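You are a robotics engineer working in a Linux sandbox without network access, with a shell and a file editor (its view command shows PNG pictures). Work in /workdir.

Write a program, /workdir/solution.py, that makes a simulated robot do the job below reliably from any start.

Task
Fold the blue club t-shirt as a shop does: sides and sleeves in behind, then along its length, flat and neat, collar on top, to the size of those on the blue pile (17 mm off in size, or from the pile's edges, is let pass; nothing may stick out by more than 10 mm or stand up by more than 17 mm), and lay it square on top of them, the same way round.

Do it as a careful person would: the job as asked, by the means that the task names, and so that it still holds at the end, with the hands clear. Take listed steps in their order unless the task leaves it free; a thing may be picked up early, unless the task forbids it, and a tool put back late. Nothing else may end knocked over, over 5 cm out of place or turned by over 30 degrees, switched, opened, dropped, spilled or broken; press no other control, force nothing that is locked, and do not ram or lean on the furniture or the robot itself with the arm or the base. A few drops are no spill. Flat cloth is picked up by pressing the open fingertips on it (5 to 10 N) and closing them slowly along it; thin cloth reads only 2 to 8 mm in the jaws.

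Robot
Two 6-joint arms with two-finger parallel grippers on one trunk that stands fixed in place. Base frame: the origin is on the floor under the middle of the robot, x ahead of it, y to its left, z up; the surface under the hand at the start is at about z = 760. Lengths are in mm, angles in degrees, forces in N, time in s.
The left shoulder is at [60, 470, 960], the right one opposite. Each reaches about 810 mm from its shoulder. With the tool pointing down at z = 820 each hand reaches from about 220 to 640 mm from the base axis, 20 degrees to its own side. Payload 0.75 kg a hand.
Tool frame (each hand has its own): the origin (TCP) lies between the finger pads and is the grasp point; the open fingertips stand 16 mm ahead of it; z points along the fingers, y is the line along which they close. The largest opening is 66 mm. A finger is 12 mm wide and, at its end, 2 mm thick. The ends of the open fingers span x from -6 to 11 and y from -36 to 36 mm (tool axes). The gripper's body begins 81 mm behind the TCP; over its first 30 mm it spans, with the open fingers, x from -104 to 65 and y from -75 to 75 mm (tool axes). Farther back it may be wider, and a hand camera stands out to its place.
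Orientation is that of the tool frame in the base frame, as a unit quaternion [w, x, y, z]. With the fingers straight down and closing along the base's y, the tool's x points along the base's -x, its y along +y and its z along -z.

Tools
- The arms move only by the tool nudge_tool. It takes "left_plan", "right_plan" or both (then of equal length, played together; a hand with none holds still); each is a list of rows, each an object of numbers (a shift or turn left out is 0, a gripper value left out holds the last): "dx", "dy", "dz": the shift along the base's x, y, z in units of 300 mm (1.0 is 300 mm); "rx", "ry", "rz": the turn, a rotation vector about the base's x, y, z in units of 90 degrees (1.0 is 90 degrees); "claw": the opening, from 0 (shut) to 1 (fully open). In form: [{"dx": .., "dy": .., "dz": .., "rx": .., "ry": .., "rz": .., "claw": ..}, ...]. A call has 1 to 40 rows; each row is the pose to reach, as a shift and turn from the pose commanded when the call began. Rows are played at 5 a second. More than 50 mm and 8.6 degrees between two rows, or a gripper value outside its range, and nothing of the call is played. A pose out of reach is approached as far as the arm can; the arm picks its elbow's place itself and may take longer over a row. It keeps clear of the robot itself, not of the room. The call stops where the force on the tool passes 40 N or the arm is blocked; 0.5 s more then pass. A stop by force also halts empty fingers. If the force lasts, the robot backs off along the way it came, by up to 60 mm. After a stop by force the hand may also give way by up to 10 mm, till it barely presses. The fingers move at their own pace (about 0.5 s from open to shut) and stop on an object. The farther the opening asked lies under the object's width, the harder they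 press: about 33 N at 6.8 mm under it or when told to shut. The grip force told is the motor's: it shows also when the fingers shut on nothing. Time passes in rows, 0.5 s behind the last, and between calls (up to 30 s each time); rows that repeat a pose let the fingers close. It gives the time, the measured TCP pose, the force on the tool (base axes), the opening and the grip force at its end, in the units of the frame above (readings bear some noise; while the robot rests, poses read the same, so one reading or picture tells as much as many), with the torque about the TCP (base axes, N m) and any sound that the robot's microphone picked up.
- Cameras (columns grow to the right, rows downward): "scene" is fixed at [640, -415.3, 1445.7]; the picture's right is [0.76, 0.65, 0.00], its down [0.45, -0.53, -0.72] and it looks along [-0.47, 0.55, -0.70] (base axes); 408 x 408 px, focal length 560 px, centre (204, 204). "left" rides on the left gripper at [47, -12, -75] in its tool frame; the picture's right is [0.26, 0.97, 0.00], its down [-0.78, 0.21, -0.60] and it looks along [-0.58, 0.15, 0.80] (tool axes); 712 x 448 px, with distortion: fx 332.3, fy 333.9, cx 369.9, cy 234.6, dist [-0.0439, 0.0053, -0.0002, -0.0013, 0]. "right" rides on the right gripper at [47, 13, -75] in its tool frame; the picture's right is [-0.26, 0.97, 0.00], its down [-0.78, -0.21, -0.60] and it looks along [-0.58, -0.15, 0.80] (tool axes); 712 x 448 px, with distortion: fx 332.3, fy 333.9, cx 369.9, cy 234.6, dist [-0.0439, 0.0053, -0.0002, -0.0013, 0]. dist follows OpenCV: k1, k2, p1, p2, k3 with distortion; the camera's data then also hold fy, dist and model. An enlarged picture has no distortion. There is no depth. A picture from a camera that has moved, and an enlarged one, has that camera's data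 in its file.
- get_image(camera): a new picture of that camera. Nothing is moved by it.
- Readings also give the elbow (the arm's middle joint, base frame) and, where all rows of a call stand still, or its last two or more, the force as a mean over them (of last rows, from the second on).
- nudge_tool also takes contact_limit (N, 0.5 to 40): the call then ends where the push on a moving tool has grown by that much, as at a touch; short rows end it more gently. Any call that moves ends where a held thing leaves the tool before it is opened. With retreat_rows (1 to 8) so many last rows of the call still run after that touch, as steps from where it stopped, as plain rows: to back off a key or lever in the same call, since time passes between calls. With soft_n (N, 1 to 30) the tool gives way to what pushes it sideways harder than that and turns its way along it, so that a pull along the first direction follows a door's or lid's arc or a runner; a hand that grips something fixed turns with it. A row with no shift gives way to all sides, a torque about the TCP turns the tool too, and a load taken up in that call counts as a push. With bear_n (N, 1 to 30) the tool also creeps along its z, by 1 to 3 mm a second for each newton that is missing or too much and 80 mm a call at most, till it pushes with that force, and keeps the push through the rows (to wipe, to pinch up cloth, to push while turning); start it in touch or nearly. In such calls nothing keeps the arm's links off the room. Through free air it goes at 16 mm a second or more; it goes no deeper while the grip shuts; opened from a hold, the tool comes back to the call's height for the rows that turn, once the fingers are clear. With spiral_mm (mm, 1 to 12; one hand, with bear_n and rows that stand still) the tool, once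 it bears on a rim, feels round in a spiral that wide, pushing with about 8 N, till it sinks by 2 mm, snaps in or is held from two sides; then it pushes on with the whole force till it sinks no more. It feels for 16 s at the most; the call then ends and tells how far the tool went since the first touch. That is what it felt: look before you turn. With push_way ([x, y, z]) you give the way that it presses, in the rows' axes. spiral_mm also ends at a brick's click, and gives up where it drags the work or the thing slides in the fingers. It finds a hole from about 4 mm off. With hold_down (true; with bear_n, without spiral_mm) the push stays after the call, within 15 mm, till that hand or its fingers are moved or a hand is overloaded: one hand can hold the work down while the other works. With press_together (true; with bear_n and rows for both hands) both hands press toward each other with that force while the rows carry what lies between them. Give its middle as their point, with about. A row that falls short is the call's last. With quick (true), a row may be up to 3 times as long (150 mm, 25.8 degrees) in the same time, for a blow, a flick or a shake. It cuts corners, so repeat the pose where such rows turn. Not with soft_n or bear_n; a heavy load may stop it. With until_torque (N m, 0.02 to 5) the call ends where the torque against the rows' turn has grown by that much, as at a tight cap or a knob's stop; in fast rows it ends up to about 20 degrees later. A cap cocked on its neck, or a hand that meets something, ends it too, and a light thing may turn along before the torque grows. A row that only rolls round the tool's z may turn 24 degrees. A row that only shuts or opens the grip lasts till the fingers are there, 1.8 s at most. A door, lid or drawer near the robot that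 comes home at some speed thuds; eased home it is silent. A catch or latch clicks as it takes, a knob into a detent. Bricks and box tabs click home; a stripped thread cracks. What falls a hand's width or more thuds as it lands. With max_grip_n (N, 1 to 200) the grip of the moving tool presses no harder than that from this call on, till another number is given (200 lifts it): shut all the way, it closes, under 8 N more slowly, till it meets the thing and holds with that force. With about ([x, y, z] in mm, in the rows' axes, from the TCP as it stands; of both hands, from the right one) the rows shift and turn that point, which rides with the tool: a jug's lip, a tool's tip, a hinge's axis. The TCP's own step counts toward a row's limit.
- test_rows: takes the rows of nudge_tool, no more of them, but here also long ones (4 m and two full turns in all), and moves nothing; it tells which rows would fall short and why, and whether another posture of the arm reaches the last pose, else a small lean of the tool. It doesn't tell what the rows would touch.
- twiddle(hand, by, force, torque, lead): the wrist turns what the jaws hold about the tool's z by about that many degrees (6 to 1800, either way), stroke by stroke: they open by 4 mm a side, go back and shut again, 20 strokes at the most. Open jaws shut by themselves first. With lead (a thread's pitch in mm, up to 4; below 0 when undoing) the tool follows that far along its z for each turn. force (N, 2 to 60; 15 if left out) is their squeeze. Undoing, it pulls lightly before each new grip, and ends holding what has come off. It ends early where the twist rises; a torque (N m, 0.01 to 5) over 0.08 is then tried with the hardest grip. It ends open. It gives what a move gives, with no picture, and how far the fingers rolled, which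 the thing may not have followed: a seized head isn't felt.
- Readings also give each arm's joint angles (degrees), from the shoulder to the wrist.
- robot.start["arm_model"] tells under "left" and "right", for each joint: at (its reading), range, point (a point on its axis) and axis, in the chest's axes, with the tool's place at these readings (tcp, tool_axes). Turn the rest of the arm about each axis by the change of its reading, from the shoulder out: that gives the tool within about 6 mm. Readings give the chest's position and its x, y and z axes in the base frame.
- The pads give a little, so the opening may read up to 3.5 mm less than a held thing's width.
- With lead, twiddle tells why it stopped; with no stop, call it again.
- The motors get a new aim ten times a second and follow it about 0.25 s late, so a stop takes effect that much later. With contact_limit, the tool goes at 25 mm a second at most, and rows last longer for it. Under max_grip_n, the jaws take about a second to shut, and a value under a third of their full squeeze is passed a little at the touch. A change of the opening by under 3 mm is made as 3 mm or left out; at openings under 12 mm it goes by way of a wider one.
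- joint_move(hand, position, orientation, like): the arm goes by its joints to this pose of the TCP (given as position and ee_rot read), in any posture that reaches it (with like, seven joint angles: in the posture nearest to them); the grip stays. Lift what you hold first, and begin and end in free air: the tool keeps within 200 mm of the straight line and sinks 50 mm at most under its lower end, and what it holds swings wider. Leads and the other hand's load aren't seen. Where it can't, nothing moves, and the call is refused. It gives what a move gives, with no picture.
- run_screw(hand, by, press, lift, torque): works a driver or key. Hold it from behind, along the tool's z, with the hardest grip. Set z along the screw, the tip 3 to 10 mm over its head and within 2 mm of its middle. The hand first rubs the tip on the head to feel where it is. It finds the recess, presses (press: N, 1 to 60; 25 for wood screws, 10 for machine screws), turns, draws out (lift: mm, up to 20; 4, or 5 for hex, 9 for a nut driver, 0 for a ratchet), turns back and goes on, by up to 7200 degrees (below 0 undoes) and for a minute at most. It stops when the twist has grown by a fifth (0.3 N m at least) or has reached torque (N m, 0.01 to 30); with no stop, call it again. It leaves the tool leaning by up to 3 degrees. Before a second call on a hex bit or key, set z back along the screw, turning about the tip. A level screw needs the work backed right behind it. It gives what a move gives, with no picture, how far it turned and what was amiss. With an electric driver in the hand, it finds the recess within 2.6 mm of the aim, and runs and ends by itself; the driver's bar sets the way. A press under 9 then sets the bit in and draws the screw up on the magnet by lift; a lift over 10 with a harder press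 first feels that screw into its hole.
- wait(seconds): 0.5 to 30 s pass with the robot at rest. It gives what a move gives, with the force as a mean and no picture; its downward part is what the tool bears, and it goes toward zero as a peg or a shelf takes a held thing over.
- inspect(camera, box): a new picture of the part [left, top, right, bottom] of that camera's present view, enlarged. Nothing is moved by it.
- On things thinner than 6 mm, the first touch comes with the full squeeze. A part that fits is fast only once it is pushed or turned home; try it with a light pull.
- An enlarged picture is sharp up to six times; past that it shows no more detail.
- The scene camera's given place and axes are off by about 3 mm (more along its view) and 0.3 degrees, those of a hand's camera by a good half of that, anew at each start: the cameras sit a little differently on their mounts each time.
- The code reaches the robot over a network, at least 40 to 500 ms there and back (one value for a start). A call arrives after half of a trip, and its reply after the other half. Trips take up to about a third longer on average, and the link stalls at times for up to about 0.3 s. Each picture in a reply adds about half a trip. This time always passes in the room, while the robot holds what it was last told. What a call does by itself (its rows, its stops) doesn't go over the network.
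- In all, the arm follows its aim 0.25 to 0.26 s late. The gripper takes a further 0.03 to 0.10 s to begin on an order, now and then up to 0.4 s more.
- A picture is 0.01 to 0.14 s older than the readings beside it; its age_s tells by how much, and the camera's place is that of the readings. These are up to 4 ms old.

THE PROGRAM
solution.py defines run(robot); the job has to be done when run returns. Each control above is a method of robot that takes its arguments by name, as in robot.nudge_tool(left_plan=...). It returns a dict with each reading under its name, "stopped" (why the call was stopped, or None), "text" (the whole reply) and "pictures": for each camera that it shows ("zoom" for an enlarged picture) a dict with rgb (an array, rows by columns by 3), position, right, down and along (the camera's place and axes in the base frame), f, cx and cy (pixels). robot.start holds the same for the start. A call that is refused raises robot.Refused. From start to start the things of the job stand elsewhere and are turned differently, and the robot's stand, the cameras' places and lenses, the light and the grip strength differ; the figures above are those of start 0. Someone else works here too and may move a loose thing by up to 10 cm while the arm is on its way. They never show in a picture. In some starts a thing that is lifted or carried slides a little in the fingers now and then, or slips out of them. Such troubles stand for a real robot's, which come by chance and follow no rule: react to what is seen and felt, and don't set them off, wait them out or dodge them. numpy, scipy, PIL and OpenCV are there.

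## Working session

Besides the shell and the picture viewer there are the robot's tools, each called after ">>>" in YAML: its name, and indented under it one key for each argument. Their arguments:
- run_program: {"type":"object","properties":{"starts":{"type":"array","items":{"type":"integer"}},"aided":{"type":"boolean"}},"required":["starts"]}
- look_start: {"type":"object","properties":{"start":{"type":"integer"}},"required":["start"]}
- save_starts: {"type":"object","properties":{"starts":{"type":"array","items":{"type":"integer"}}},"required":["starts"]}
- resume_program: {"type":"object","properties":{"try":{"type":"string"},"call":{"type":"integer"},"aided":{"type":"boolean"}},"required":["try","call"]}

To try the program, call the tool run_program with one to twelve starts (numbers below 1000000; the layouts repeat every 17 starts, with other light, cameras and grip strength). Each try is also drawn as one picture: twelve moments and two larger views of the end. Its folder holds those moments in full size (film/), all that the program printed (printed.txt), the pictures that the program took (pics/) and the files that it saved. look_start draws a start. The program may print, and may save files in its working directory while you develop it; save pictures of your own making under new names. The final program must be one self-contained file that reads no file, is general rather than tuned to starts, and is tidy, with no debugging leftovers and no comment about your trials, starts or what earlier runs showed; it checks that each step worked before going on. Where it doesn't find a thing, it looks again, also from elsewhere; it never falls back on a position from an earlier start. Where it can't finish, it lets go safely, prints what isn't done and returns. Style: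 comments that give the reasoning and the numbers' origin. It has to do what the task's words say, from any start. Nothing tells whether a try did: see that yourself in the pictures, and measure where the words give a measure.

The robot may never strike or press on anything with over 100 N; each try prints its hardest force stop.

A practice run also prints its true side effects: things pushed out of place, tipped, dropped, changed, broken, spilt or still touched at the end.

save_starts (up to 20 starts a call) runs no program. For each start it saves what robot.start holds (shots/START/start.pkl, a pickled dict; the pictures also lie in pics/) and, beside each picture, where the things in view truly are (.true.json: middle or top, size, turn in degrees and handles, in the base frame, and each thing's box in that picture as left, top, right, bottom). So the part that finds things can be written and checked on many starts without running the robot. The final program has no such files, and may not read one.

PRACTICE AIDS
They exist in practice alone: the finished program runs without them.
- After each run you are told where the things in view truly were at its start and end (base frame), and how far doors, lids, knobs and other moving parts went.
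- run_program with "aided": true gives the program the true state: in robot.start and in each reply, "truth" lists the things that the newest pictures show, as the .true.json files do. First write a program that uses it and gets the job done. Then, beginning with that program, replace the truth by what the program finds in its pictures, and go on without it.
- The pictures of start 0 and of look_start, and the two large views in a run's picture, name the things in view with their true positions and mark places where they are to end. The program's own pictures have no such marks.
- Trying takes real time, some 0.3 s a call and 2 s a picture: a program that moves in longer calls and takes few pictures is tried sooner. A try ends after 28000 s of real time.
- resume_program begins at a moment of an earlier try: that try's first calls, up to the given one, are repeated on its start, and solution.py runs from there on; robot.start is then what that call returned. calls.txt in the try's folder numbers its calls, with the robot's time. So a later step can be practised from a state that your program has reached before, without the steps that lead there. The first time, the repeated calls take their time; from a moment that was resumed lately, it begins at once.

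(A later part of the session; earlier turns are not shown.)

```bash
cd /workdir && cat src/g_pile.py; cat src/dbg.py xlib.py exp.py off.py mk.sh mont.py
```

```text
# ---------------------------------------------------------------- the pile

SHARPEST = 0.24   # degrees a millimetre: two fingertips steer the pile round a radius of 240 mm


def pushed(poses, face, length, turn):
    """Where piles (rows of x, y, angle) get by an arc; `face` is the push's way from the collar's, in degrees."""
    way = np.radians(poses[..., 2] + face + turn / 2)
    return poses + np.stack(np.broadcast_arrays(length * np.cos(way), length * np.sin(way), turn), -1)


def points_of(poses, points):
    """Points of the pile for each of many poses: an array of poses by points by x and y."""
    cos, sin = (f(np.radians(poses[:, 2:])) for f in (np.cos, np.sin))
    d, n = np.asarray(points, float).T
    return np.stack([poses[:, :1] + d * cos - n * sin, poses[:, 1:2] + d * sin + n * cos], -1)


def pose_of(frame):
    return np.r_[frame.origin, wrap(frame.angle)]


class Mover(Folder):

    def see_pile(self):
        """Find the pile afresh from straight above it."""
        views = []
        for offset, facing in (((-20, 0), 0), ((10, 30), -60)):
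            self.rig.go({"left": Pose(at(self.pile.origin + offset, 330), tool_axes(facing, -10), JAWS)})
            views += self.look(["left"])
        self.pile_views = views
        frame = find_pile(views)
        if frame is None:
            raise Trouble("the pile is not in view")
        self.set_pile(frame)
        print('DBG pile', pose_of(frame), pile_truth())

    def push(self, face, length, turn):
        """Push the pile along an arc with both open fingertips, low on one of its sides."""
        rig, start = self.rig, pose_of(self.pile)
        half = (PILE_WIDTH if face % 180 else PILE_LENGTH) / 2 + 8
        self.set_pile(None)

        def behind(share, gap, height):
            pile = pushed(start, face, length * share, turn * share)
            tip = at(pile[:2] - heading(pile[2] + face) * (half + gap), height)
            # Pushing toward its own shoulder the hand goes backward, as the wrist can't roll that far.
            facing = pile[2] + face
            backward = abs(wrap(facing - bearing(tip - rig.arms["left"].shoulder))) > 125
            return {"left": Pose(tip, tool_axes(facing + 180 * backward, 0 if backward else 10), JAWS)}

        rig.go(behind(0, 35, 110), behind(0, 35, 16))
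        rig.settle({"left": behind(0, 35, 10)["left"].tip}, 3, 1)
        rig.go(*(behind(share, 0, 10) for share in np.linspace(0, 1 + 6 / length, 2 + int(length / 20))), step=11)
        rig.go(behind(1, 25, 14), behind(1, 35, 110))
        end = pushed(start, face, length, turn)
        print('DBG pushed', face, length, turn, end)
        self.set_pile(Frame(end[:2], end[2]))

    def next_push(self, miss, barred):
        """The first of the one or two pushes that leave the least `miss` (mm, for rows of poses)."""
        legs = np.array([(face, length, length * SHARPEST * steer) for face in (0, 90, 180, 270)
                         for length in np.arange(0, 310, 10.0) for steer in np.linspace(-1, 1, 9 if length else 1)])
        effort = 0.02 * legs[:, 1] + 0.05 * np.abs(legs[:, 2]) + 3 * (legs[:, 1] > 0)
        first = pushed(pose_of(self.pile), *legs.T)
        best = (np.inf, None)
        for i in np.flatnonzero((barred(first) <= 0) & (legs[:, 1] > 0)):
            ends = pushed(first[i], *legs.T)
            best = min(best, (effort[i] + np.min(effort + miss(ends) + np.maximum(barred(ends), 0)), i))
        return legs[best[1]]

    def bring_within_reach(self, strip_end):
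        shoulder = self.rig.arms["right"].shoulder[:2]
        box = mirrored([(-111, 92), (111, 92)])

        def barred(poses):
            corners = points_of(poses, box)
            return np.maximum(self.edge + 5 - corners[..., 0].min(1), strip_end + 20 - corners[..., 1].min(1))

        def miss(poses, spare=14.0):
            far, near = np.linalg.norm(points_of(poses, [(130, -80), (-112, -80)]) - shoulder, axis=2).T
            return np.maximum(np.maximum(far - 790, near - 745) + spare, 0)

        for _ in range(5):
            if miss(pose_of(self.pile)[None], 0.0)[0] <= 0:
                return
            self.push(*self.next_push(miss, barred))
            self.see_pile()
        raise Trouble("the pile could not be brought within reach")

    def stack(self):
        sight = self.sight
        lie = Lie(sight, between(HALF_WIDTH, -HALF_WIDTH), between(HALF_WIDTH, -HALF_WIDTH))
        frame = lie.frame
        top = SHIRT_LENGTH + np.mean([sight.reach(frame((SHIRT_LENGTH, n)), frame.axes[0], 30) for n in (-53, 53)])
        sides = [sight.reach(frame((top - 228, s * HALF_WIDTH)), frame.axes[1] * s, 30) + HALF_WIDTH for s in (1, -1)]
        print('DBG strip', lie.misfit, top, sides)
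        spots = {h: frame((top - 228, s * (w - 14))) for h, s, w in zip(HANDS, (1, -1), sides)}
        self.take(lambda sight: {h: self.stance(h, spots[h], frame.angle - 90 * s, 160) for h, s in zip(HANDS, (1, -1))}, 32.0, 2.0)
        hold = Hold(self, 8)
        pile, way = self.pile, self.pile.angle - 90
        self.set_pile(None)

        def over(d, height, tilt=0.0):
            return pile((d, hold.span / 2)), way, PILE_TOP + height, tilt

        hold.move((hold.left, hold.way, 60), (hold.left + (10, 20), hold.way, 270), step=25, stay=2)
        dbg_hang(self, 'hang1')
        hold.move(over(0, 260), over(130, 250), step=30, stay=3)
        dbg_hang(self, 'hang2')
        hold.move(over(130, 228), over(10, 120, 20), over(-90, 32, 45), over(-112, 16, 50), step=18)
        hold.settle(*over(-112, 14, 50))
        dbg_hang(self, 'laid')
        print('DBG laid', {h: pile.local(self.rig.pose(h).tip) for h in HANDS}, {h: self.rig.pose(h).tip[2] for h in HANDS})
        self.rig.grip(HANDS, 26)
        back = np.r_[-pile.axes[0], 0.4]
        self.rig.go(*({h: self.rig.pose(h).shifted(by) for h in HANDS} for by in (back * 35, back * 45 + UP * 90)))
        self.set_pile(pile)

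import pickle, time, os
np.set_printoptions(precision=1, suppress=True, linewidth=160)
_LOG = dict(n=0, t0=time.time(), truth=None, clock=0)
class Spy:
    def __init__(s, robot):
        s._r = robot; s.start = robot.start; s.Refused = robot.Refused; s.calls = 0
        _LOG['truth'] = robot.start.get('truth')
    def __getattr__(s, name):
        fn = getattr(s._r, name)
        def call(**kw):
            t = time.time(); r = fn(**kw); s.calls += 1; _LOG['calls'] = _LOG.get('calls', 0) + 1
            if r.get('truth'): _LOG['truth'] = r['truth'] + [t for t in _LOG['truth'] or [] if t['name'] not in [u['name'] for u in r['truth']]]
            if 'left_position' in r:
                _LOG['clock'] = r['clock']
                hs = [h for h in HANDS if h + '_plan' in kw] or HANDS
                extra = [l for l in r['text'].split('\n') if not l.startswith(('left_', 'right_', 'chest', 'clock', 'left joints', 'right joints'))]
                opts = {k: v for k, v in kw.items() if not k.endswith('_plan')}
                print(f"   #{_LOG['calls']} t={r['clock']} real={time.time()-t:.0f} n={len(kw.get(hs[0]+'_plan', []))} {opts or ''}",
                      *[f"{h[0]}:{r[h+'_position']} w={r[h+'_grip_width']} F={r[h+'_ft_force']}" for h in hs], ' | '.join(extra)[:260])
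            return r
        return call
def shirt_truth():
    for t in _LOG['truth'] or []:
        if t['name'].startswith('blue'): return t
def save_state(name, obj):
    pickle.dump((obj, _LOG.get('calls', 0)), open(name + '.pkl', 'wb'))
def save_top(name, views, marks=(), height=0.0):
    im, _ = top_view(views, height)
    im = np.ascontiguousarray(im[..., ::-1])
    for k, p in enumerate(marks):
        c = tuple(np.int32(np.round(to_cells(p))))
        cv2.circle(im, c, 3, [(0,255,0),(0,255,255),(255,0,255),(255,255,0),(255,255,255)][k % 5], -1)
    im = np.ascontiguousarray(im[::-1, ::-1])
    for y in range(-700, 700, 100): cv2.putText(im, str(y), (int(999 - (y + 810) / CELL) - 12, 515), 0, 0.35, (255, 255, 255), 1)
    for x in range(200, 900, 100): cv2.putText(im, str(x), (200, int(519 - (x - 150) / CELL) + 4), 0, 0.35, (255, 255, 255), 1)
    cv2.imwrite(name + '.png', im[40:, 195:930])

def dump_rig(rig, name='state', **extra):
    d = dict(sum=rig.map.sum, weight=rig.map.weight, model=_LOG['model'], calls=_LOG.get('calls', 0), extra=extra,
             arms={h: dict(a.__dict__, aim=a.aim.__dict__) for h, a in rig.arms.items()})
    pickle.dump(d, open(name + '.pkl', 'wb')); print('state', name, 'after call', d['calls'])
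def new_rig(robot, path=None):
    robot = Spy(robot)
    if path is None:
        _LOG['model'] = {k: robot.start[k] for k in ('arm_model', 'chest position')}
        return Rig(robot)
    d = pickle.load(open(path, 'rb'))
    _LOG['model'] = d['model']; _LOG['calls'] = d['calls']
    st = dict(robot.start)
    if 'left_position' not in st: st = dict(robot.wait(seconds=0.5))
    st.update(d['model']); robot.start = st
    rig = Rig(robot)
    rig.map = TableMap.__new__(TableMap); rig.map.sum, rig.map.weight = d['sum'], d['weight']
    for h, a in d['arms'].items():
        if isinstance(a, dict): rig.arms[h].__dict__.update(a); rig.arms[h].aim = Pose(**a['aim'])
        else: rig.arms[h].sightings, rig.arms[h].moves, rig.arms[h].aim = a[0], a[1], Pose(*a[2])
    rig.extra = d['extra']
    return rig
def dump_views(name, views, **extra):
    pickle.dump(([v.__dict__ for v in views], _LOG['truth'], extra), open(name + '.views', 'wb'))
def start_no():
    import re
    m = re.search(r'start(\d+)', os.getcwd()); return int(m.group(1)) if m else -1
import builtins
_F = open('log.txt', 'a', buffering=1) if os.path.basename(os.getcwd()) != 'workdir' else None
def print(*a, **k): builtins.print(*a, **k, file=_F)
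def pile_truth():
    T=sorted([t for t in _LOG['truth'] or [] if t['name'].startswith('folded')],key=lambda t:-t['centre'][2])
    return [(np.array(t['centre'][:2]),t['yaw']+90,t['tilt'],t['centre'][2]) for t in T]
def snapshot(b,name,marks=(),lines=(),state=True):
    """top picture + views + resumable state"""
    s=b.sight; t=shirt_truth()
    tm=(t['own_corners']+[t['neck']]) if t else []
    if t: print(name,'truth',np.array(tm).tolist(),'top',t['top_z'],'open',t['lies_open'])
    im,_=top_view(s.views,6); im=np.ascontiguousarray(im[...,::-1])
    for c in cv2.findContours(s.cloth.astype(np.uint8),cv2.RETR_EXTERNAL,cv2.CHAIN_APPROX_SIMPLE)[0]: cv2.polylines(im,[c],True,(0,255,255),1)
    for l in lines: cv2.polylines(im,[np.int32(np.round(to_cells(np.array(l))))],True,(255,0,255),1)
    for k,p in enumerate(tm): cv2.circle(im,tuple(np.int32(np.round(to_cells(np.array(p))))),3,[(0,255,0),(0,255,255),(255,0,255),(255,255,0),(255,255,255)][k%5],-1)
    for p in marks: cv2.drawMarker(im,tuple(np.int32(np.round(to_cells(np.array(p))))),(0,0,255),cv2.MARKER_CROSS,9,2)
    r0=int((b.edge-70-150)/CELL); im=np.ascontiguousarray(im[r0:r0+400,110:760][::-1,::-1])
    cv2.putText(im,f"{start_no()} {name} e={b.edge:.0f} t={_LOG['clock']:.0f}",(4,392),0,0.6,(0,255,255),1)
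    cv2.imwrite(name+'.png',im)
    dump_views(name,s.views,edge=b.edge,pile=(b.pile.origin,b.pile.angle))
    if state:
        rig=b.rig
        d=dict(sum=rig.map.sum,weight=rig.map.weight,model=_LOG['model'],calls=_LOG.get('calls',0),edge=b.edge,pile=(b.pile.origin,b.pile.angle),views=[v.__dict__ for v in s.views],truth=_LOG['truth'],
               arms={h:dict(a.__dict__,aim=a.aim.__dict__,pile=None) for h,a in rig.arms.items()})
        pickle.dump(d,open(name+'.pkl','wb')); print('state',name,'after call',d['calls'])
def new_bench(robot,path=None,cls=None):
    robot=Spy(robot); cls=cls or Bench
    if path is None:
        _LOG['model']={k:robot.start[k] for k in ('arm_model','chest position')}
        return cls(robot)
    d=pickle.load(open(path,'rb')); _LOG['model']=d['model']; _LOG['calls']=d['calls']; _LOG['truth']=d['truth']
    st=dict(robot.start)
    if 'left_position' not in st: st=dict(robot.wait(seconds=0.5))
    st.update(d['model']); robot.start=st
    b=cls.__new__(cls); b.rig=rig=Rig(robot); b.edge=d['edge']
    rig.map=TableMap.__new__(TableMap); rig.map.sum,rig.map.weight=d['sum'],d['weight']
    for h,a in d['arms'].items(): rig.arms[h].__dict__.update(a); rig.arms[h].aim=Pose(**a['aim'])
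    b.set_pile(Frame(*d['pile'])); V=[]
    for x in d['views']: v=View.__new__(View); v.__dict__.update(x); V.append(v)
    b.sight=Sight(V,b.pile)
    return b
def dbg_hang(b,name):
    b.rig.robot.get_image(camera='scene')
    for h in HANDS: b.rig.robot.get_image(camera=h)
    t=shirt_truth(); print(name,t)
def pile_shot(b,name):
    b.rig.go({'right':outlook(OVER_PILE)['right']})
    V=[]
    for off,f in (((-20,0),0),((10,30),-60),((60,-60),60)):
        b.rig.go({'left':Pose(at(b.pile.origin+off,330),tool_axes(f,-10),JAWS)}); V+=b.look(['left'])
    dump_views(name,V,edge=b.edge,pile=(b.pile.origin,b.pile.angle))
    t=shirt_truth(); p,a,_,_=pile_truth()[0]; F=Frame(p,a)
    print(name,'pile',pile_truth(),'seen',pose_of(b.pile)); print(name,'corners',F.local(np.array(t['corners'])).round().tolist(),'neck',F.local(np.array(t['neck'])),'top',t['top_z'],t)
def run(robot):
    b=new_bench(robot,cls=Mover)
    try:
        b.line_out(lambda s:s.tip(heading(-90),18),False); snapshot(b,'s1',state=False)
        b.line_out(lambda s:s.ends()[0],True); snapshot(b,'s2',state=False)
        b.open_out(); snapshot(b,'s3')
        b.lay_flat(); snapshot(b,'s4')
        f=lying_flat(b.sight); print('flat',f.misfit,f.front)
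        if not f.front or f.misfit>FITS: b.lay_flat(); snapshot(b,'s4b')
        b.tuck_near(); snapshot(b,'s5')
        b.tuck_far(); snapshot(b,'s6')
        b.see_pile(); b.bring_within_reach(b.sight.points[:,1].max())
        b.survey(); snapshot(b,'s7')
        b.stack(); pile_shot(b,'s8')
    except Trouble as e:
        print('TROUBLE',e); b.put_down(); b.survey(); snapshot(b,'trouble')
# offline helpers
import pickle,sys,glob,time,os
exec(''.join(open(f).read() for f in sorted(glob.glob('src/[a-z]_*.py'))))
from mont import mont
np.set_printoptions(precision=1,suppress=True,linewidth=170)
def load(path):
    vs,truth,extra=pickle.load(open(path,'rb')); out=[]
    for d in vs: v=View.__new__(View); v.__dict__.update(d); out.append(v)
    return out,truth,extra
def firsts():
    d={}
    for f in sorted(glob.glob('runs/02[01]_start*/first.views')): d[int(f.split('start')[1].split('/')[0])]=f
    return dict(sorted(d.items()))
def show(im,box=(200,800,-600,650),marks=(),lines=(),label=''):
    im=np.ascontiguousarray(im[...,::-1]) if im.ndim==3 else cv2.cvtColor(np.uint8(im*255 if im.dtype!=np.uint8 else im),cv2.COLOR_GRAY2BGR)
    cols=[(0,255,0),(0,255,255),(255,0,255),(255,255,0),(255,255,255)]
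    for k,l in enumerate(lines): cv2.polylines(im,[np.int32(np.round(to_cells(np.array(l))))],True,cols[(k+1)%5],1)
    for k,p in enumerate(marks): cv2.circle(im,tuple(np.int32(np.round(to_cells(p)))),3,cols[k%5],-1)
    (c0,r0),(c1,r1)=np.int32(to_cells(np.array([[box[0],box[2]],[box[1],box[3]]])))
    im=np.ascontiguousarray(im[r0:r1,c0:c1][::-1,::-1]); cv2.putText(im,label,(4,14),0,0.5,(0,255,255),1); return im
class Plot:
    """points are (d, n): d up, n to the right"""
    def __init__(s,d=(-30,450),n=(-270,270),k=2):
        s.d,s.n,s.k=d,n,k; s.im=np.full((int((d[1]-d[0])*k),int((n[1]-n[0])*k),3),255,np.uint8); s.c=0
        for v in range(-600,601,20):
            cv2.line(s.im,s.p((v,n[0])),s.p((v,n[1])),(225,225,225) if v%100 else (160,160,160)); cv2.line(s.im,s.p((d[0],v)),s.p((d[1],v)),(225,225,225) if v%100 else (160,160,160))
            if v%100==0: cv2.putText(s.im,str(v),s.p((v,n[0])),0,0.4,(0,0,0)); cv2.putText(s.im,str(v),s.p((d[0]+2,v)),0,0.4,(0,0,0))
    def p(s,q): return (int((q[1]-s.n[0])*s.k),int((s.d[1]-q[0])*s.k))
    def line(s,P,col=None,w=1):
        if col is None: s.c+=1; col=[(255,0,0),(0,160,0),(0,0,255),(200,0,200),(0,160,200),(200,160,0),(90,90,90)][s.c%7]
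        cv2.polylines(s.im,[np.int32([s.p(q) for q in P])],True,col,w,cv2.LINE_AA)
    def dots(s,P,col=(120,120,120)):
        for q in P: cv2.circle(s.im,s.p(q),1,col,-1)
def rim(mask): return from_cells(max(cv2.findContours(mask.astype(np.uint8),cv2.RETR_EXTERNAL,cv2.CHAIN_APPROX_NONE)[0],key=len)[:,0])
def corners(T):
    t=[t for t in T if t['name'].startswith('blue')][0]; return np.array(t['own_corners']+[t['neck']])[:,:2]
#!/bin/bash
# builds the practice program: library + debugging aids + experiment
cd /workdir; cat src/[a-z]_*.py src/dbg.py xlib.py ${1:-exp.py} > solution.py; python3 -c "import ast;ast.parse(open('/workdir/solution.py').read())"; date
import sys,cv2,numpy as np,os
def mont(files,out,cols=2,h=448):
    ims=[]
    for f in files:
        i=cv2.imread(f) if isinstance(f,str) else f
        i=cv2.resize(i,(int(i.shape[1]*h/i.shape[0]),h),interpolation=cv2.INTER_AREA if i.shape[0]>h else cv2.INTER_LINEAR)
        if isinstance(f,str): cv2.putText(i,os.path.basename(f)[:-4],(4,16),0,0.5,(0,255,255),1)
        ims.append(i)
    w=max(i.shape[1] for i in ims)
    ims=[np.pad(i,((0,0),(0,w-i.shape[1]),(0,0))) for i in ims]
    while len(ims)%cols: ims.append(ims[0]*0)
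    cv2.imwrite(out,np.vstack([np.hstack(ims[k:k+cols]) for k in range(0,len(ims),cols)]))
if __name__=='__main__':
    mont(sys.argv[3:],'v/m.png',int(sys.argv[1]),int(sys.argv[2]))
```

```bash
cd /workdir && ls runs | tail -30 && python3 mont.py 3 330 runs/024_start{0,12,14,16}/s{4,5,6}.png && cat runs/024_start12/log.txt | cut -c1-330 | tail -80
```

```text
021_start14
021_start15
021_start16
021_start7
022_start3
022_start9
023_start0
023_start1
023_start12
023_start13
023_start14
023_start15
023_start16
023_start3
023_start5
023_start7
023_start8
023_start9
024_start0
024_start1
024_start12
024_start13
024_start14
024_start15
024_start16
024_start3
024_start5
024_start7
024_start8
024_start9
   #78 t=197.9 real=5 n=2  l:[360.3, 83.8, 776.0] w=33.1 F=[-7.7, 10.6, 11.2] r:[375.1, -306.3, 778.7] w=32.4 F=[-11.6, -6.8, 16.4] 
   #79 t=203.8 real=32 n=1  l:[363.6, 82.8, 775.7] w=4.8 F=[-3.4, 5.5, 6.2] r:[381.3, -305.0, 778.5] w=4.8 F=[-2.9, -3.8, 9.3] 
DBG pinch {'left': (array([ 5.4, -2.5,  6.8]), 4.8, -88, 0), 'right': (array([6.9, 1.5, 4.7]), 4.8, 92, 0)}
   #80 t=208.2 real=27 n=17  l:[680.9, 24.7, 1127.5] w=2.4 F=[2.3, -3.0, 3.7] r:[684.8, -364.1, 1134.1] w=1.9 F=[-18.9, -2.3, -10.0] 
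   #81 t=212.8 real=25 n=18  l:[320.6, 38.1, 780.2] w=2.4 F=[7.2, -10.7, -3.4] r:[322.5, -360.7, 791.6] w=1.9 F=[6.6, 1.0, -3.5] 
   #82 t=214.2 real=5 n=2  l:[321.0, 37.5, 780.9] w=2.4 F=[-6.3, 10.4, 1.9] r:[323.7, -359.9, 789.3] w=1.9 F=[-6.3, -4.4, 2.4] 
   #83 t=216.3 real=8 n=1  l:[321.1, 37.5, 781.0] w=30.5 F=[-1.4, 2.6, -0.3] r:[323.4, -359.9, 788.9] w=30.0 F=[-6.3, -2.7, 1.8] 
   #84 t=217.9 real=4 n=3  l:[321.6, 37.1, 865.0] w=30.5 F=[-1.7, 1.9, -5.0] r:[323.6, -359.0, 882.6] w=30.0 F=[-1.3, 0.4, -4.8] 
   #85 t=220.6 real=1 n=9  l:[428.2, 170.5, 1187.3] w=66.0 F=[-10.1, 8.0, -10.3] r:[392.2, -404.8, 1207.9] w=66.0 F=[-8.0, -2.5, -7.9] 
s5 truth [[371.0, -371.0, 762.0], [550.0, -322.0, 766.0], [655.0, -40.0, 771.0], [436.0, -21.0, 761.0], [410.0, 52.0, 762.0]] top 793.0 open 0.75
state s5 after call 87
DBG half 0.03722265150678883 [np.float64(88.0), np.float64(91.5)] [ 410.4 -360.7] 91.04456167681535
   #88 t=229.8 real=2 n=10  l:[495.3, 48.6, 835.4] w=66.0 F=[-14.5, 13.5, -0.4] r:[498.1, -335.3, 840.4] w=66.0 F=[-9.8, -1.8, 0.3] 
   #91 t=234.0 real=1 n=1  l:[497.9, 42.3, 799.3] w=30.0 F=[-4.4, 2.7, 2.6] r:[497.6, -332.8, 797.3] w=30.0 F=[1.9, 0.0, 3.5] 
   #92 t=235.3 real=1 n=2  l:[497.9, 42.9, 793.6] w=30.0 F=[-4.8, 3.3, 2.5] r:[495.6, -332.8, 793.2] w=30.0 F=[-9.4, -4.4, 1.9] 
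   #93 t=236.7 real=3 n=2  l:[496.8, 44.9, 775.3] w=30.5 F=[-10.1, 8.9, 6.2] r:[501.6, -330.7, 778.7] w=29.5 F=[-11.7, -2.9, 7.4] 
   #94 t=242.6 real=23 n=1  l:[496.9, 43.7, 775.6] w=3.1 F=[-13.2, 11.0, 6.7] r:[503.6, -330.5, 778.8] w=4.1 F=[-6.5, -2.3, 5.3] 
DBG pinch {'left': (array([-2.3, -0.9,  5.1]), 3.1, -89, 11), 'right': (array([1.8, 1.3, 4.6]), 4.1, 91, 0)}
   #95 t=246.2 real=12 n=13  l:[357.5, 41.0, 934.4] w=2.9 F=[10.5, -14.6, 1.0] r:[365.2, -342.5, 947.8] w=3.8 F=[8.9, 2.8, -0.6] 
   #96 t=250.0 real=11 n=14  l:[494.2, 44.4, 779.0] w=2.9 F=[2.6, -3.9, 3.3] r:[503.9, -340.1, 786.7] w=4.1 F=[-9.2, -1.3, 2.8] 
   #97 t=251.3 real=4 n=2  l:[496.1, 43.9, 778.7] w=2.9 F=[-4.3, 2.9, 2.2] r:[508.2, -339.9, 785.6] w=4.1 F=[-10.3, -2.4, 3.7] 
   #98 t=252.7 real=5 n=1  l:[497.7, 44.8, 778.8] w=30.0 F=[-5.0, 4.3, 2.5] r:[509.7, -341.3, 785.2] w=30.0 F=[-8.8, -2.4, 2.5] 
   #99 t=254.2 real=4 n=3  l:[497.0, 45.9, 860.6] w=30.0 F=[0.0, 0.6, -4.4] r:[510.0, -342.4, 872.0] w=30.0 F=[-0.9, -1.0, -4.2] 
   #100 t=257.0 real=1 n=9  l:[427.6, 170.1, 1187.9] w=65.8 F=[-10.4, 8.1, -10.7] r:[393.6, -406.8, 1213.6] w=66.0 F=[-7.9, -3.2, -9.0] 
s6 truth [[395.0, -378.0, 762.0], [459.0, -348.0, 762.0], [409.0, -9.0, 763.0], [436.0, -22.0, 761.0], [413.0, 49.0, 762.0]] top 797.0 open 0.5
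state s6 after call 102
   #103 t=262.9 real=2 n=9  l:[468.9, 263.9, 1106.5] w=65.8 F=[2.3, -0.5, 3.9] 
   #105 t=267.0 real=1 n=9  l:[494.1, 287.2, 1108.4] w=65.8 F=[-4.2, 2.8, -2.0] 
DBG pile [486.  257.5  19.1] [(array([488., 257.]), 18.0, 0, 791.0), (array([497., 267.]), 16.0, 0, 770.0)]
   #107 t=273.7 real=3 n=14  l:[624.2, 319.4, 786.0] w=65.8 F=[-17.7, 5.1, 1.8] 
   #108 t=275.0 real=1 n=2  l:[629.8, 318.0, 782.6] w=65.8 F=[-18.2, 5.0, 2.7] 
   #109 t=277.9 real=3 n=10  l:[554.4, 278.4, 781.4] w=65.8 F=[14.4, -4.1, -3.8] 
   #110 t=279.9 real=2 n=4  l:[596.2, 278.5, 873.6] w=65.8 F=[-8.8, 2.8, -2.5] 
DBG pushed 180.0 40.0 -9.6 [447.2 247.6   9.5]
   #111 t=282.2 real=1 n=7  l:[437.4, 249.1, 1107.6] w=65.8 F=[-1.2, 0.3, -4.0] 
   #113 t=285.9 real=1 n=8  l:[463.9, 274.2, 1111.9] w=65.8 F=[-13.9, 7.8, -9.1] 
DBG pile [427.9 235.8  12.6] [(array([428., 234.]), 12.0, 0, 791.0), (array([439., 247.]), 10.0, 0, 770.0)]
   #115 t=291.9 real=2 n=10  l:[385.2, 373.3, 796.3] w=65.8 F=[2.3, -0.8, 4.0] 
   #116 t=293.3 real=1 n=2  l:[391.8, 372.1, 784.7] w=65.8 F=[-6.2, 0.3, 2.8] 
   #117 t=296.3 real=2 n=10  l:[419.5, 292.1, 786.1] w=65.8 F=[-7.9, 4.2, 2.3] 
   #118 t=298.1 real=1 n=4  l:[420.4, 327.3, 884.6] w=65.8 F=[-1.2, -0.6, -5.5] 
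DBG pushed 270.0 50.0 -9.0 [434.9 186.3   3.6]
   #119 t=301.5 real=1 n=12  l:[426.5, 187.3, 1103.9] w=65.8 F=[-12.3, 10.3, -8.9] 
   #121 t=305.2 real=1 n=8  l:[447.0, 214.5, 1108.9] w=65.8 F=[2.4, -2.1, 1.3] 
DBG pile [433.4 189.8   3.3] [(array([435., 190.]), 3.0, 0, 791.0), (array([447., 194.]), 0.0, 0, 770.0)]
   #123 t=309.5 real=1 n=3  l:[429.3, 174.5, 1185.0] w=65.8 F=[-1.0, 2.3, -5.1] r:[388.2, -409.0, 1214.9] w=66.0 F=[9.9, 3.8, 8.7] 
s7 truth [[395.0, -378.0, 762.0], [459.0, -348.0, 762.0], [409.0, -9.0, 763.0], [436.0, -22.0, 761.0], [413.0, 49.0, 762.0]] top 797.0 open 0.5
state s7 after call 125
DBG strip 0.04530360531309298 417.0 [90.5, 62.5]
   #126 t=316.9 real=2 n=13  l:[326.4, -171.2, 830.3] w=65.8 F=[-4.4, 15.2, 3.1] r:[458.2, -184.2, 841.6] w=66.0 F=[-8.9, -7.1, 0.7] 
   #129 t=320.5 real=3 n=1  l:[330.9, -171.9, 790.8] w=31.7 F=[-3.6, 12.5, 4.0] r:[458.6, -186.4, 797.5] w=31.9 F=[0.3, 0.9, 2.6] 
   #130 t=321.9 real=5 n=2  l:[332.9, -174.6, 789.1] w=31.7 F=[-4.0, 15.5, 4.4] r:[457.1, -182.2, 793.0] w=31.9 F=[-8.6, -7.4, 2.3] 
   #131 t=323.2 real=5 n=2  l:[333.5, -176.3, 777.0] w=31.9 F=[-3.8, 17.0, 8.2] r:[462.3, -179.2, 781.3] w=31.4 F=[-11.8, -7.9, 10.0] 
   #132 t=329.1 real=33 n=1  l:[333.7, -177.3, 777.2] w=1.9 F=[-2.7, 12.7, 6.3] r:[463.8, -176.2, 780.9] w=4.6 F=[-3.0, -0.8, 7.9] 
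DBG pinch {'left': (array([ 2.8, -2. ,  8.1]), 1.9, -39, 47), 'right': (array([1.5, 4.7, 6.5]), 4.6, -176, 0)}
   #133 t=330.8 real=8 n=1  l:[333.5, -177.3, 777.5] w=31.9 F=[-3.6, 11.6, 1.8] r:[466.1, -180.1, 781.2] w=31.0 F=[-6.8, -5.9, 9.6] 
   #134 t=332.3 real=6 n=3  l:[332.3, -175.2, 857.2] w=31.9 F=[-0.1, 0.8, -5.4] r:[467.8, -182.0, 867.5] w=31.4 F=[-1.5, -0.8, -4.3] 
   #135 t=335.6 real=2 n=12  l:[429.5, 171.7, 1189.4] w=66.0 F=[-10.4, 8.0, -9.6] r:[391.6, -404.8, 1214.4] w=66.0 F=[-8.0, -2.6, -9.7] 
   #138 t=341.8 real=2 n=13  l:[327.7, -172.0, 832.4] w=66.0 F=[-3.9, 14.7, 3.7] r:[459.2, -181.7, 843.7] w=66.0 F=[-9.0, -6.8, 1.2] 
   #141 t=345.2 real=2 n=2  l:[330.2, -172.7, 791.8] w=35.8 F=[-2.7, 15.5, 4.3] r:[458.7, -183.4, 799.0] w=36.0 F=[1.0, 1.3, 2.6] 
   #142 t=346.6 real=4 n=2  l:[331.9, -176.4, 788.0] w=35.8 F=[-4.1, 15.9, 4.4] r:[457.2, -184.1, 790.5] w=36.0 F=[-9.3, -5.8, 1.9] 
   #143 t=348.1 real=9 n=2  l:[332.4, -180.5, 777.0] w=36.2 F=[-3.7, 18.0, 8.2] r:[463.8, -180.0, 781.0] w=35.3 F=[-12.1, -8.9, 11.6] 
   #144 t=354.0 real=36 n=1  l:[333.0, -180.6, 777.0] w=4.6 F=[-1.2, 8.4, 6.9] r:[464.6, -175.0, 781.1] w=8.4 F=[-5.7, -2.7, 7.2] 
DBG pinch {'left': (array([ 2.4, -4.7,  8.1]), 4.6, -39, 47), 'right': (array([2.3, 6.2, 6.7]), 8.4, -176, 0)}
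   #145 t=358.1 real=18 n=15  l:[353.8, -161.7, 1031.9] w=2.6 F=[6.9, -14.5, 0.8] r:[484.0, -151.4, 1042.1] w=2.9 F=[-15.5, -11.8, -7.9] 
hang1 {'name': 'blue club t-shirt', 'centre': [430.0, -158.0, 903.0], 'corners': [[288.0, -147.0, 844.0], [348.0, -228.0, 850.0], [550.0, -189.0, 857.0], [509.0, -82.0, 816.0]], 'top_z': 1039.0, 'own_corners': [[335.0, -193.0, 835.0], [537.0, -169.0, 837.0], [449.0, -153.0, 816.0], [357.0, -189.0, 835.0]], 'lies_open': 0.18, 'ne
   #149 t=365.4 real=27 n=23  l:[556.9, 262.1, 1070.3] w=2.6 F=[-4.8, 0.7, -0.7] r:[565.2, 118.5, 1040.9] w=2.9 F=[-15.9, -15.7, -2.2] 
hang2 {'name': 'blue club t-shirt', 'centre': [570.0, 196.0, 919.0], 'corners': [[514.0, 279.0, 869.0], [558.0, 71.0, 867.0], [618.0, 104.0, 866.0], [587.0, 341.0, 884.0]], 'top_z': 1065.0, 'own_corners': [[547.0, 297.0, 858.0], [576.0, 80.0, 850.0], [561.0, 159.0, 827.0], [548.0, 274.0, 869.0]], 'lies_open': 0.17, 'neck': [614.
   #153 t=372.3 real=29 n=21  l:[313.9, 276.7, 838.0] w=2.4 F=[6.6, 15.7, 0.7] r:[318.9, 113.3, 826.1] w=2.9 F=[-2.3, -10.8, 5.8] left hand out of reach, approached as far as the arm can: row 21 (row 21: the arm would meet the robot's body; short by 9.0 mm and 2.0 degrees)
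   #154 t=373.6 real=8 n=2  l:[313.2, 276.7, 837.6] w=2.4 F=[6.5, 15.5, -0.4] left hand out of reach, approached as far as the arm can: row 1 (row 1: the arm would meet the robot's body; short by 20.0 mm and 2.0 degrees)
laid {'name': 'blue club t-shirt', 'centre': [443.0, 191.0, 816.0], 'corners': [[319.0, 294.0, 837.0], [321.0, 97.0, 817.0], [536.0, 76.0, 810.0], [532.0, 285.0, 794.0]], 'top_z': 860.0, 'own_corners': [[502.0, 282.0, 803.0], [496.0, 93.0, 772.0], [538.0, 151.0, 803.0], [495.0, 267.0, 812.0]], 'lies_open': 0.37, 'neck': [565.0, 
DBG laid {'left': array([-100.7,   91.1]), 'right': array([-114.6,  -67.3])} {'left': np.float64(828.8803660834145), 'right': np.float64(816.5854172310785)}
   #158 t=377.1 real=9 n=1  l:[312.1, 276.2, 836.4] w=26.4 F=[5.4, 12.1, -3.7] r:[316.9, 111.7, 825.2] w=25.9 F=[-5.7, -22.8, 8.1] 
   #159 t=378.6 real=1 n=4  l:[266.8, 254.1, 917.8] w=26.4 F=[1.1, 1.6, -6.1] r:[282.2, 105.2, 879.0] w=25.9 F=[0.5, -1.8, -5.5] right hand out of reach, approached as far as the arm can: row 3 (row 3: the arm would meet the other arm; short by 13.0 mm and 0.0 degrees)
   #160 t=382.4 real=1 n=13  r:[376.8, -294.3, 1198.7] w=65.8 F=[-9.8, -5.0, -10.6] 
   #161 t=387.6 real=2 n=20  l:[419.3, 180.3, 1076.5] w=66.0 F=[-12.1, 8.7, -6.6] 
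   #163 t=391.6 real=2 n=9  l:[442.9, 206.8, 1085.0] w=66.0 F=[2.0, -2.2, -2.9] 
   #165 t=397.3 real=2 n=17  l:[493.5, 134.2, 1080.4] w=66.0 F=[14.3, -9.4, 6.2] 
s8 pile [(array([435., 190.]), 3.0, 0, 791.0), (array([447., 194.]), 0.0, 0, 770.0)] seen [433.4 189.8   3.3]
s8 corners [[-113.0, 113.0], [-114.0, -50.0], [93.0, -120.0], [110.0, 83.0]] neck [134.9  -5.1] top 856.0 {'name': 'blue club t-shirt', 'centre': [445.0, 194.0, 815.0], 'corners': [[316.0, 297.0, 814.0], [324.0, 134.0, 812.0], [534.0, 75.0, 808.0], [540.0, 279.0, 795.0]], 'top_z': 856.0, 'own_corners': [[502.0, 283.0, 803.0], [4
```

View /workdir/v/m.png

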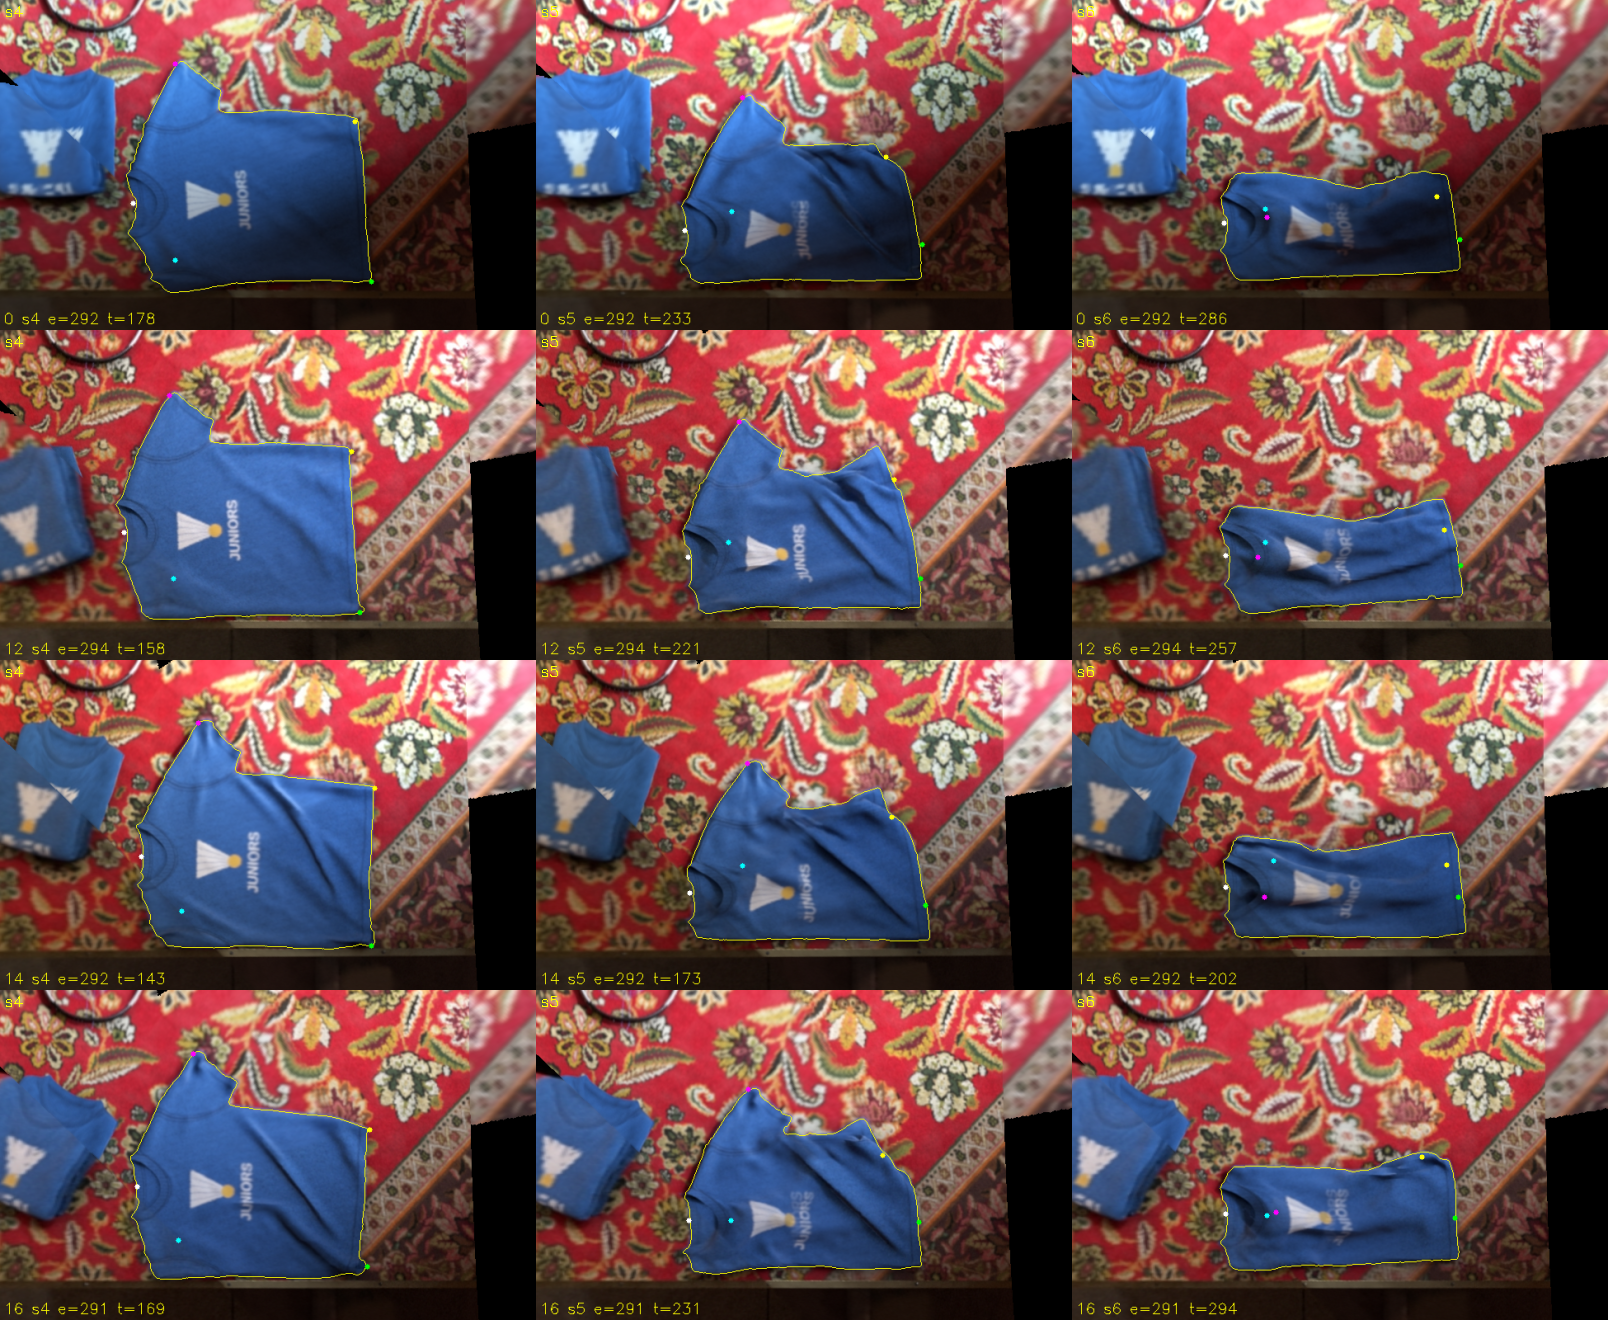

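View /workdir/start0/pics/000_scene.png

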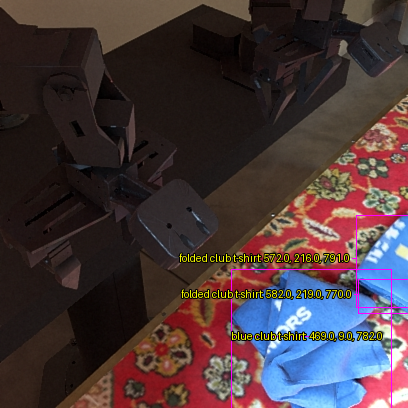

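```bash
cd /workdir && grep -h -E "^s[0-9]b? truth" runs/024_start{0,12,14,16}/log.txt | cut -c1-200; for r in 013 014 015 016 018; do echo == $r; ls -d runs/${r}_*; for d in runs/${r}_*; do ls $d | tr '\n' ' '; echo; grep -h -o -E "top(_z')?:? [0-9.]+" $d/log.txt | tr '\n' ' '; echo; done; done
```

```text
s1 truth [[557.0, -382.0, 769.0], [524.0, -275.0, 765.0], [406.0, -238.0, 788.0], [471.0, -401.0, 761.0], [507.0, -305.0, 762.0]] top 813.0 open 0.27
s2 truth [[542.0, -501.0, 762.0], [480.0, -286.0, 769.0], [440.0, 11.0, 767.0], [495.0, -437.0, 769.0], [482.0, -231.0, 779.0]] top 810.0 open 0.38
s3 truth [[615.0, -452.0, 763.0], [431.0, -224.0, 762.0], [637.0, 73.0, 771.0], [303.0, -288.0, 770.0], [409.0, -50.0, 762.0]] top 785.0 open 0.68
s4 truth [[309.0, -346.0, 762.0], [600.0, -317.0, 762.0], [705.0, 10.0, 768.0], [348.0, 10.0, 761.0], [451.0, 87.0, 762.0]] top 781.0 open 0.93
s5 truth [[376.0, -374.0, 762.0], [536.0, -308.0, 771.0], [644.0, -47.0, 772.0], [436.0, -27.0, 771.0], [402.0, 58.0, 762.0]] top 808.0 open 0.72
s6 truth [[385.0, -376.0, 762.0], [464.0, -334.0, 762.0], [426.0, -25.0, 765.0], [441.0, -22.0, 763.0], [416.0, 52.0, 762.0]] top 799.0 open 0.52
s1 truth [[515.0, -361.0, 780.0], [503.0, -281.0, 772.0], [502.0, -204.0, 771.0], [543.0, -343.0, 766.0], [449.0, -295.0, 762.0]] top 811.0 open 0.29
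s2 truth [[530.0, -486.0, 768.0], [509.0, -284.0, 762.0], [447.0, 30.0, 772.0], [461.0, -411.0, 774.0], [477.0, -187.0, 762.0]] top 790.0 open 0.43
s3 truth [[614.0, -454.0, 767.0], [424.0, -217.0, 761.0], [642.0, 69.0, 767.0], [305.0, -288.0, 768.0], [409.0, -48.0, 762.0]] top 785.0 open 0.68
s4 truth [[309.0, -325.0, 774.0], [601.0, -311.0, 763.0], [704.0, 21.0, 766.0], [371.0, 13.0, 761.0], [454.0, 104.0, 762.0]] top 779.0 open 0.92
s5 truth [[371.0, -371.0, 762.0], [550.0, -322.0, 766.0], [655.0, -40.0, 771.0], [436.0, -21.0, 761.0], [410.0, 52.0, 762.0]] top 793.0 open 0.75
s6 truth [[395.0, -378.0, 762.0], [459.0, -348.0, 762.0], [409.0, -9.0, 763.0], [436.0, -22.0, 761.0], [413.0, 49.0, 762.0]] top 797.0 open 0.5
s7 truth [[395.0, -378.0, 762.0], [459.0, -348.0, 762.0], [409.0, -9.0, 763.0], [436.0, -22.0, 761.0], [413.0, 49.0, 762.0]] top 797.0 open 0.5
s1 truth [[551.0, -378.0, 773.0], [501.0, -282.0, 788.0], [362.0, -252.0, 777.0], [465.0, -377.0, 761.0], [458.0, -317.0, 762.0]] top 821.0 open 0.25
s2 truth [[466.0, -447.0, 762.0], [526.0, -235.0, 761.0], [428.0, 25.0, 779.0], [523.0, -401.0, 761.0], [481.0, -163.0, 762.0]] top 806.0 open 0.37
s3 truth [[609.0, -420.0, 763.0], [450.0, -205.0, 761.0], [647.0, 78.0, 776.0], [313.0, -269.0, 768.0], [422.0, -29.0, 762.0]] top 790.0 open 0.69
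s4 truth [[302.0, -347.0, 772.0], [588.0, -352.0, 769.0], [706.0, -31.0, 773.0], [364.0, -2.0, 761.0], [464.0, 72.0, 762.0]] top 788.0 open 0.9
s5 truth [[375.0, -379.0, 762.0], [535.0, -318.0, 763.0], [633.0, -56.0, 774.0], [447.0, -47.0, 774.0], [397.0, 50.0, 762.0]] top 808.0 open 0.72
s6 truth [[390.0, -374.0, 762.0], [449.0, -352.0, 765.0], [390.0, -21.0, 765.0], [456.0, -38.0, 763.0], [408.0, 50.0, 762.0]] top 800.0 open 0.5
s1 truth [[544.0, -389.0, 762.0], [529.0, -282.0, 762.0], [376.0, -252.0, 769.0], [448.0, -431.0, 761.0], [479.0, -303.0, 766.0]] top 819.0 open 0.27
s2 truth [[449.0, -466.0, 762.0], [492.0, -313.0, 795.0], [438.0, 12.0, 781.0], [527.0, -396.0, 761.0], [506.0, -176.0, 764.0]] top 804.0 open 0.38
s3 truth [[623.0, -436.0, 763.0], [474.0, -223.0, 761.0], [635.0, 50.0, 786.0], [322.0, -274.0, 769.0], [425.0, -32.0, 762.0]] top 787.0 open 0.68
s4 truth [[317.0, -339.0, 762.0], [566.0, -343.0, 762.0], [704.0, -23.0, 773.0], [365.0, 5.0, 761.0], [462.0, 79.0, 762.0]] top 789.0 open 0.9
s5 truth [[398.0, -367.0, 762.0], [519.0, -301.0, 764.0], [639.0, -57.0, 773.0], [400.0, -26.0, 769.0], [400.0, 51.0, 762.0]] top 802.0 open 0.71
s6 truth [[405.0, -367.0, 762.0], [516.0, -308.0, 775.0], [416.0, -42.0, 778.0], [409.0, -26.0, 761.0], [413.0, 50.0, 762.0]] top 798.0 open 0.52
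s7 truth [[405.0, -367.0, 762.0], [516.0, -308.0, 775.0], [416.0, -42.0, 778.0], [409.0, -26.0, 761.0], [413.0, 50.0, 762.0]] top 798.0 open 0.52
== 013
runs/013_start12
calls.txt film film.png fold1.pkl fold1.png fold2.pkl fold2.png held.pkl log.txt pics printed.txt solution.py 
top_z': 1256.0 top_z': 791.0 top_z': 810.0 
== 014
runs/014_start12
calls.txt end.pkl end.png film film.png fold2.pkl fold2.png fold3.pkl fold3.png hang.pkl log.txt pics printed.txt solution.py 
top_z': 806.0 top_z': 818.0 top_z': 817.0 top_z': 817.0 top_z': 817.0 top_z': 817.0 
== 015
runs/015_start0
runs/015_start12
runs/015_start5
calls.txt film film.png lag.pkl log.txt pics printed.txt solution.py 

calls.txt film film.png lag.pkl log.txt pics printed.txt solution.py 

calls.txt film film.png lag.pkl log.txt pics printed.txt solution.py 

== 016
runs/016_start12
calls.txt end.pkl end.png film film.png fold3.pkl fold3.png hang.pkl hemup.pkl log.txt pics printed.txt solution.py 
top_z': 983.0 top_z': 815.0 top_z': 1060.0 top_z': 1094.0 top_z': 872.0 top_z': 872.0 
== 018
runs/018_start12
calls.txt film film.png flip.pkl flip.png hang.pkl log.txt pics printed.txt solution.py 
top_z': 1062.0 top_z': 1064.0 top_z': 825.0 
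```

```bash
cd /workdir && ls runs/024_start12 runs/024_start12/film runs/024_start12/pics | head -150; cat shots/0/*.true.json 2>/dev/null | head -c 3000; ls shots/0 shots/0/pics
```

```text
runs/024_start12:
calls.txt
film
film.png
log.txt
pics
printed.txt
s1.png
s1.views
s2.png
s2.views
s3.pkl
s3.png
s3.views
s4.pkl
s4.png
s4.views
s5.pkl
s5.png
s5.views
s6.pkl
s6.png
s6.views
s7.pkl
s7.png
s7.views
s8.views
solution.py

runs/024_start12/film:
00_0s.png
01_37s.png
02_56s.png
03_78s.png
04_103s.png
05_126s.png
06_159s.png
07_191s.png
08_243s.png
09_309s.png
10_358s.png
11_398s.png

runs/024_start12/pics:
000_left.json
000_left.png
000_right.json
000_right.png
000_scene.json
000_scene.png
002_left.json
002_left.png
003_right.json
003_right.png
006_left.json
006_left.png
007_right.json
007_right.png
010_right.json
010_right.png
024_left.json
024_left.png
025_right.json
025_right.png
028_right.json
028_right.png
043_left.json
043_left.png
044_right.json
044_right.png
047_left.json
047_left.png
048_right.json
048_right.png
061_left.json
061_left.png
062_right.json
062_right.png
066_left.json
066_left.png
067_right.json
067_right.png
081_left.json
081_left.png
082_right.json
082_right.png
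084_left.json
084_left.png
085_right.json
085_right.png
095_left.json
095_left.png
096_right.json
096_right.png
099_left.json
099_left.png
100_right.json
100_right.png
113_left.json
113_left.png
114_right.json
114_right.png
117_left.json
117_left.png
118_right.json
118_right.png
131_left.json
131_left.png
132_right.json
132_right.png
134_left.json
134_left.png
136_left.json
136_left.png
143_left.json
143_left.png
145_left.json
145_left.png
152_left.json
152_left.png
154_left.json
154_left.png
157_left.json
157_left.png
158_right.json
158_right.png
160_left.json
160_left.png
161_right.json
161_right.png
170_left.json
170_left.png
171_right.json
171_right.png
173_left.json
173_left.png
174_right.json
174_right.png
181_scene.json
181_scene.png
182_left.json
182_left.png
183_right.json
183_right.png
185_scene.json
185_scene.png
186_left.json
186_left.png
187_right.json
187_right.png
shots/0:
pics
start.pkl

shots/0/pics:
000_left.json
000_left.png
000_left.true.json
000_right.json
000_right.png
000_right.true.json
000_scene.json
000_scene.png
000_scene.true.json
```

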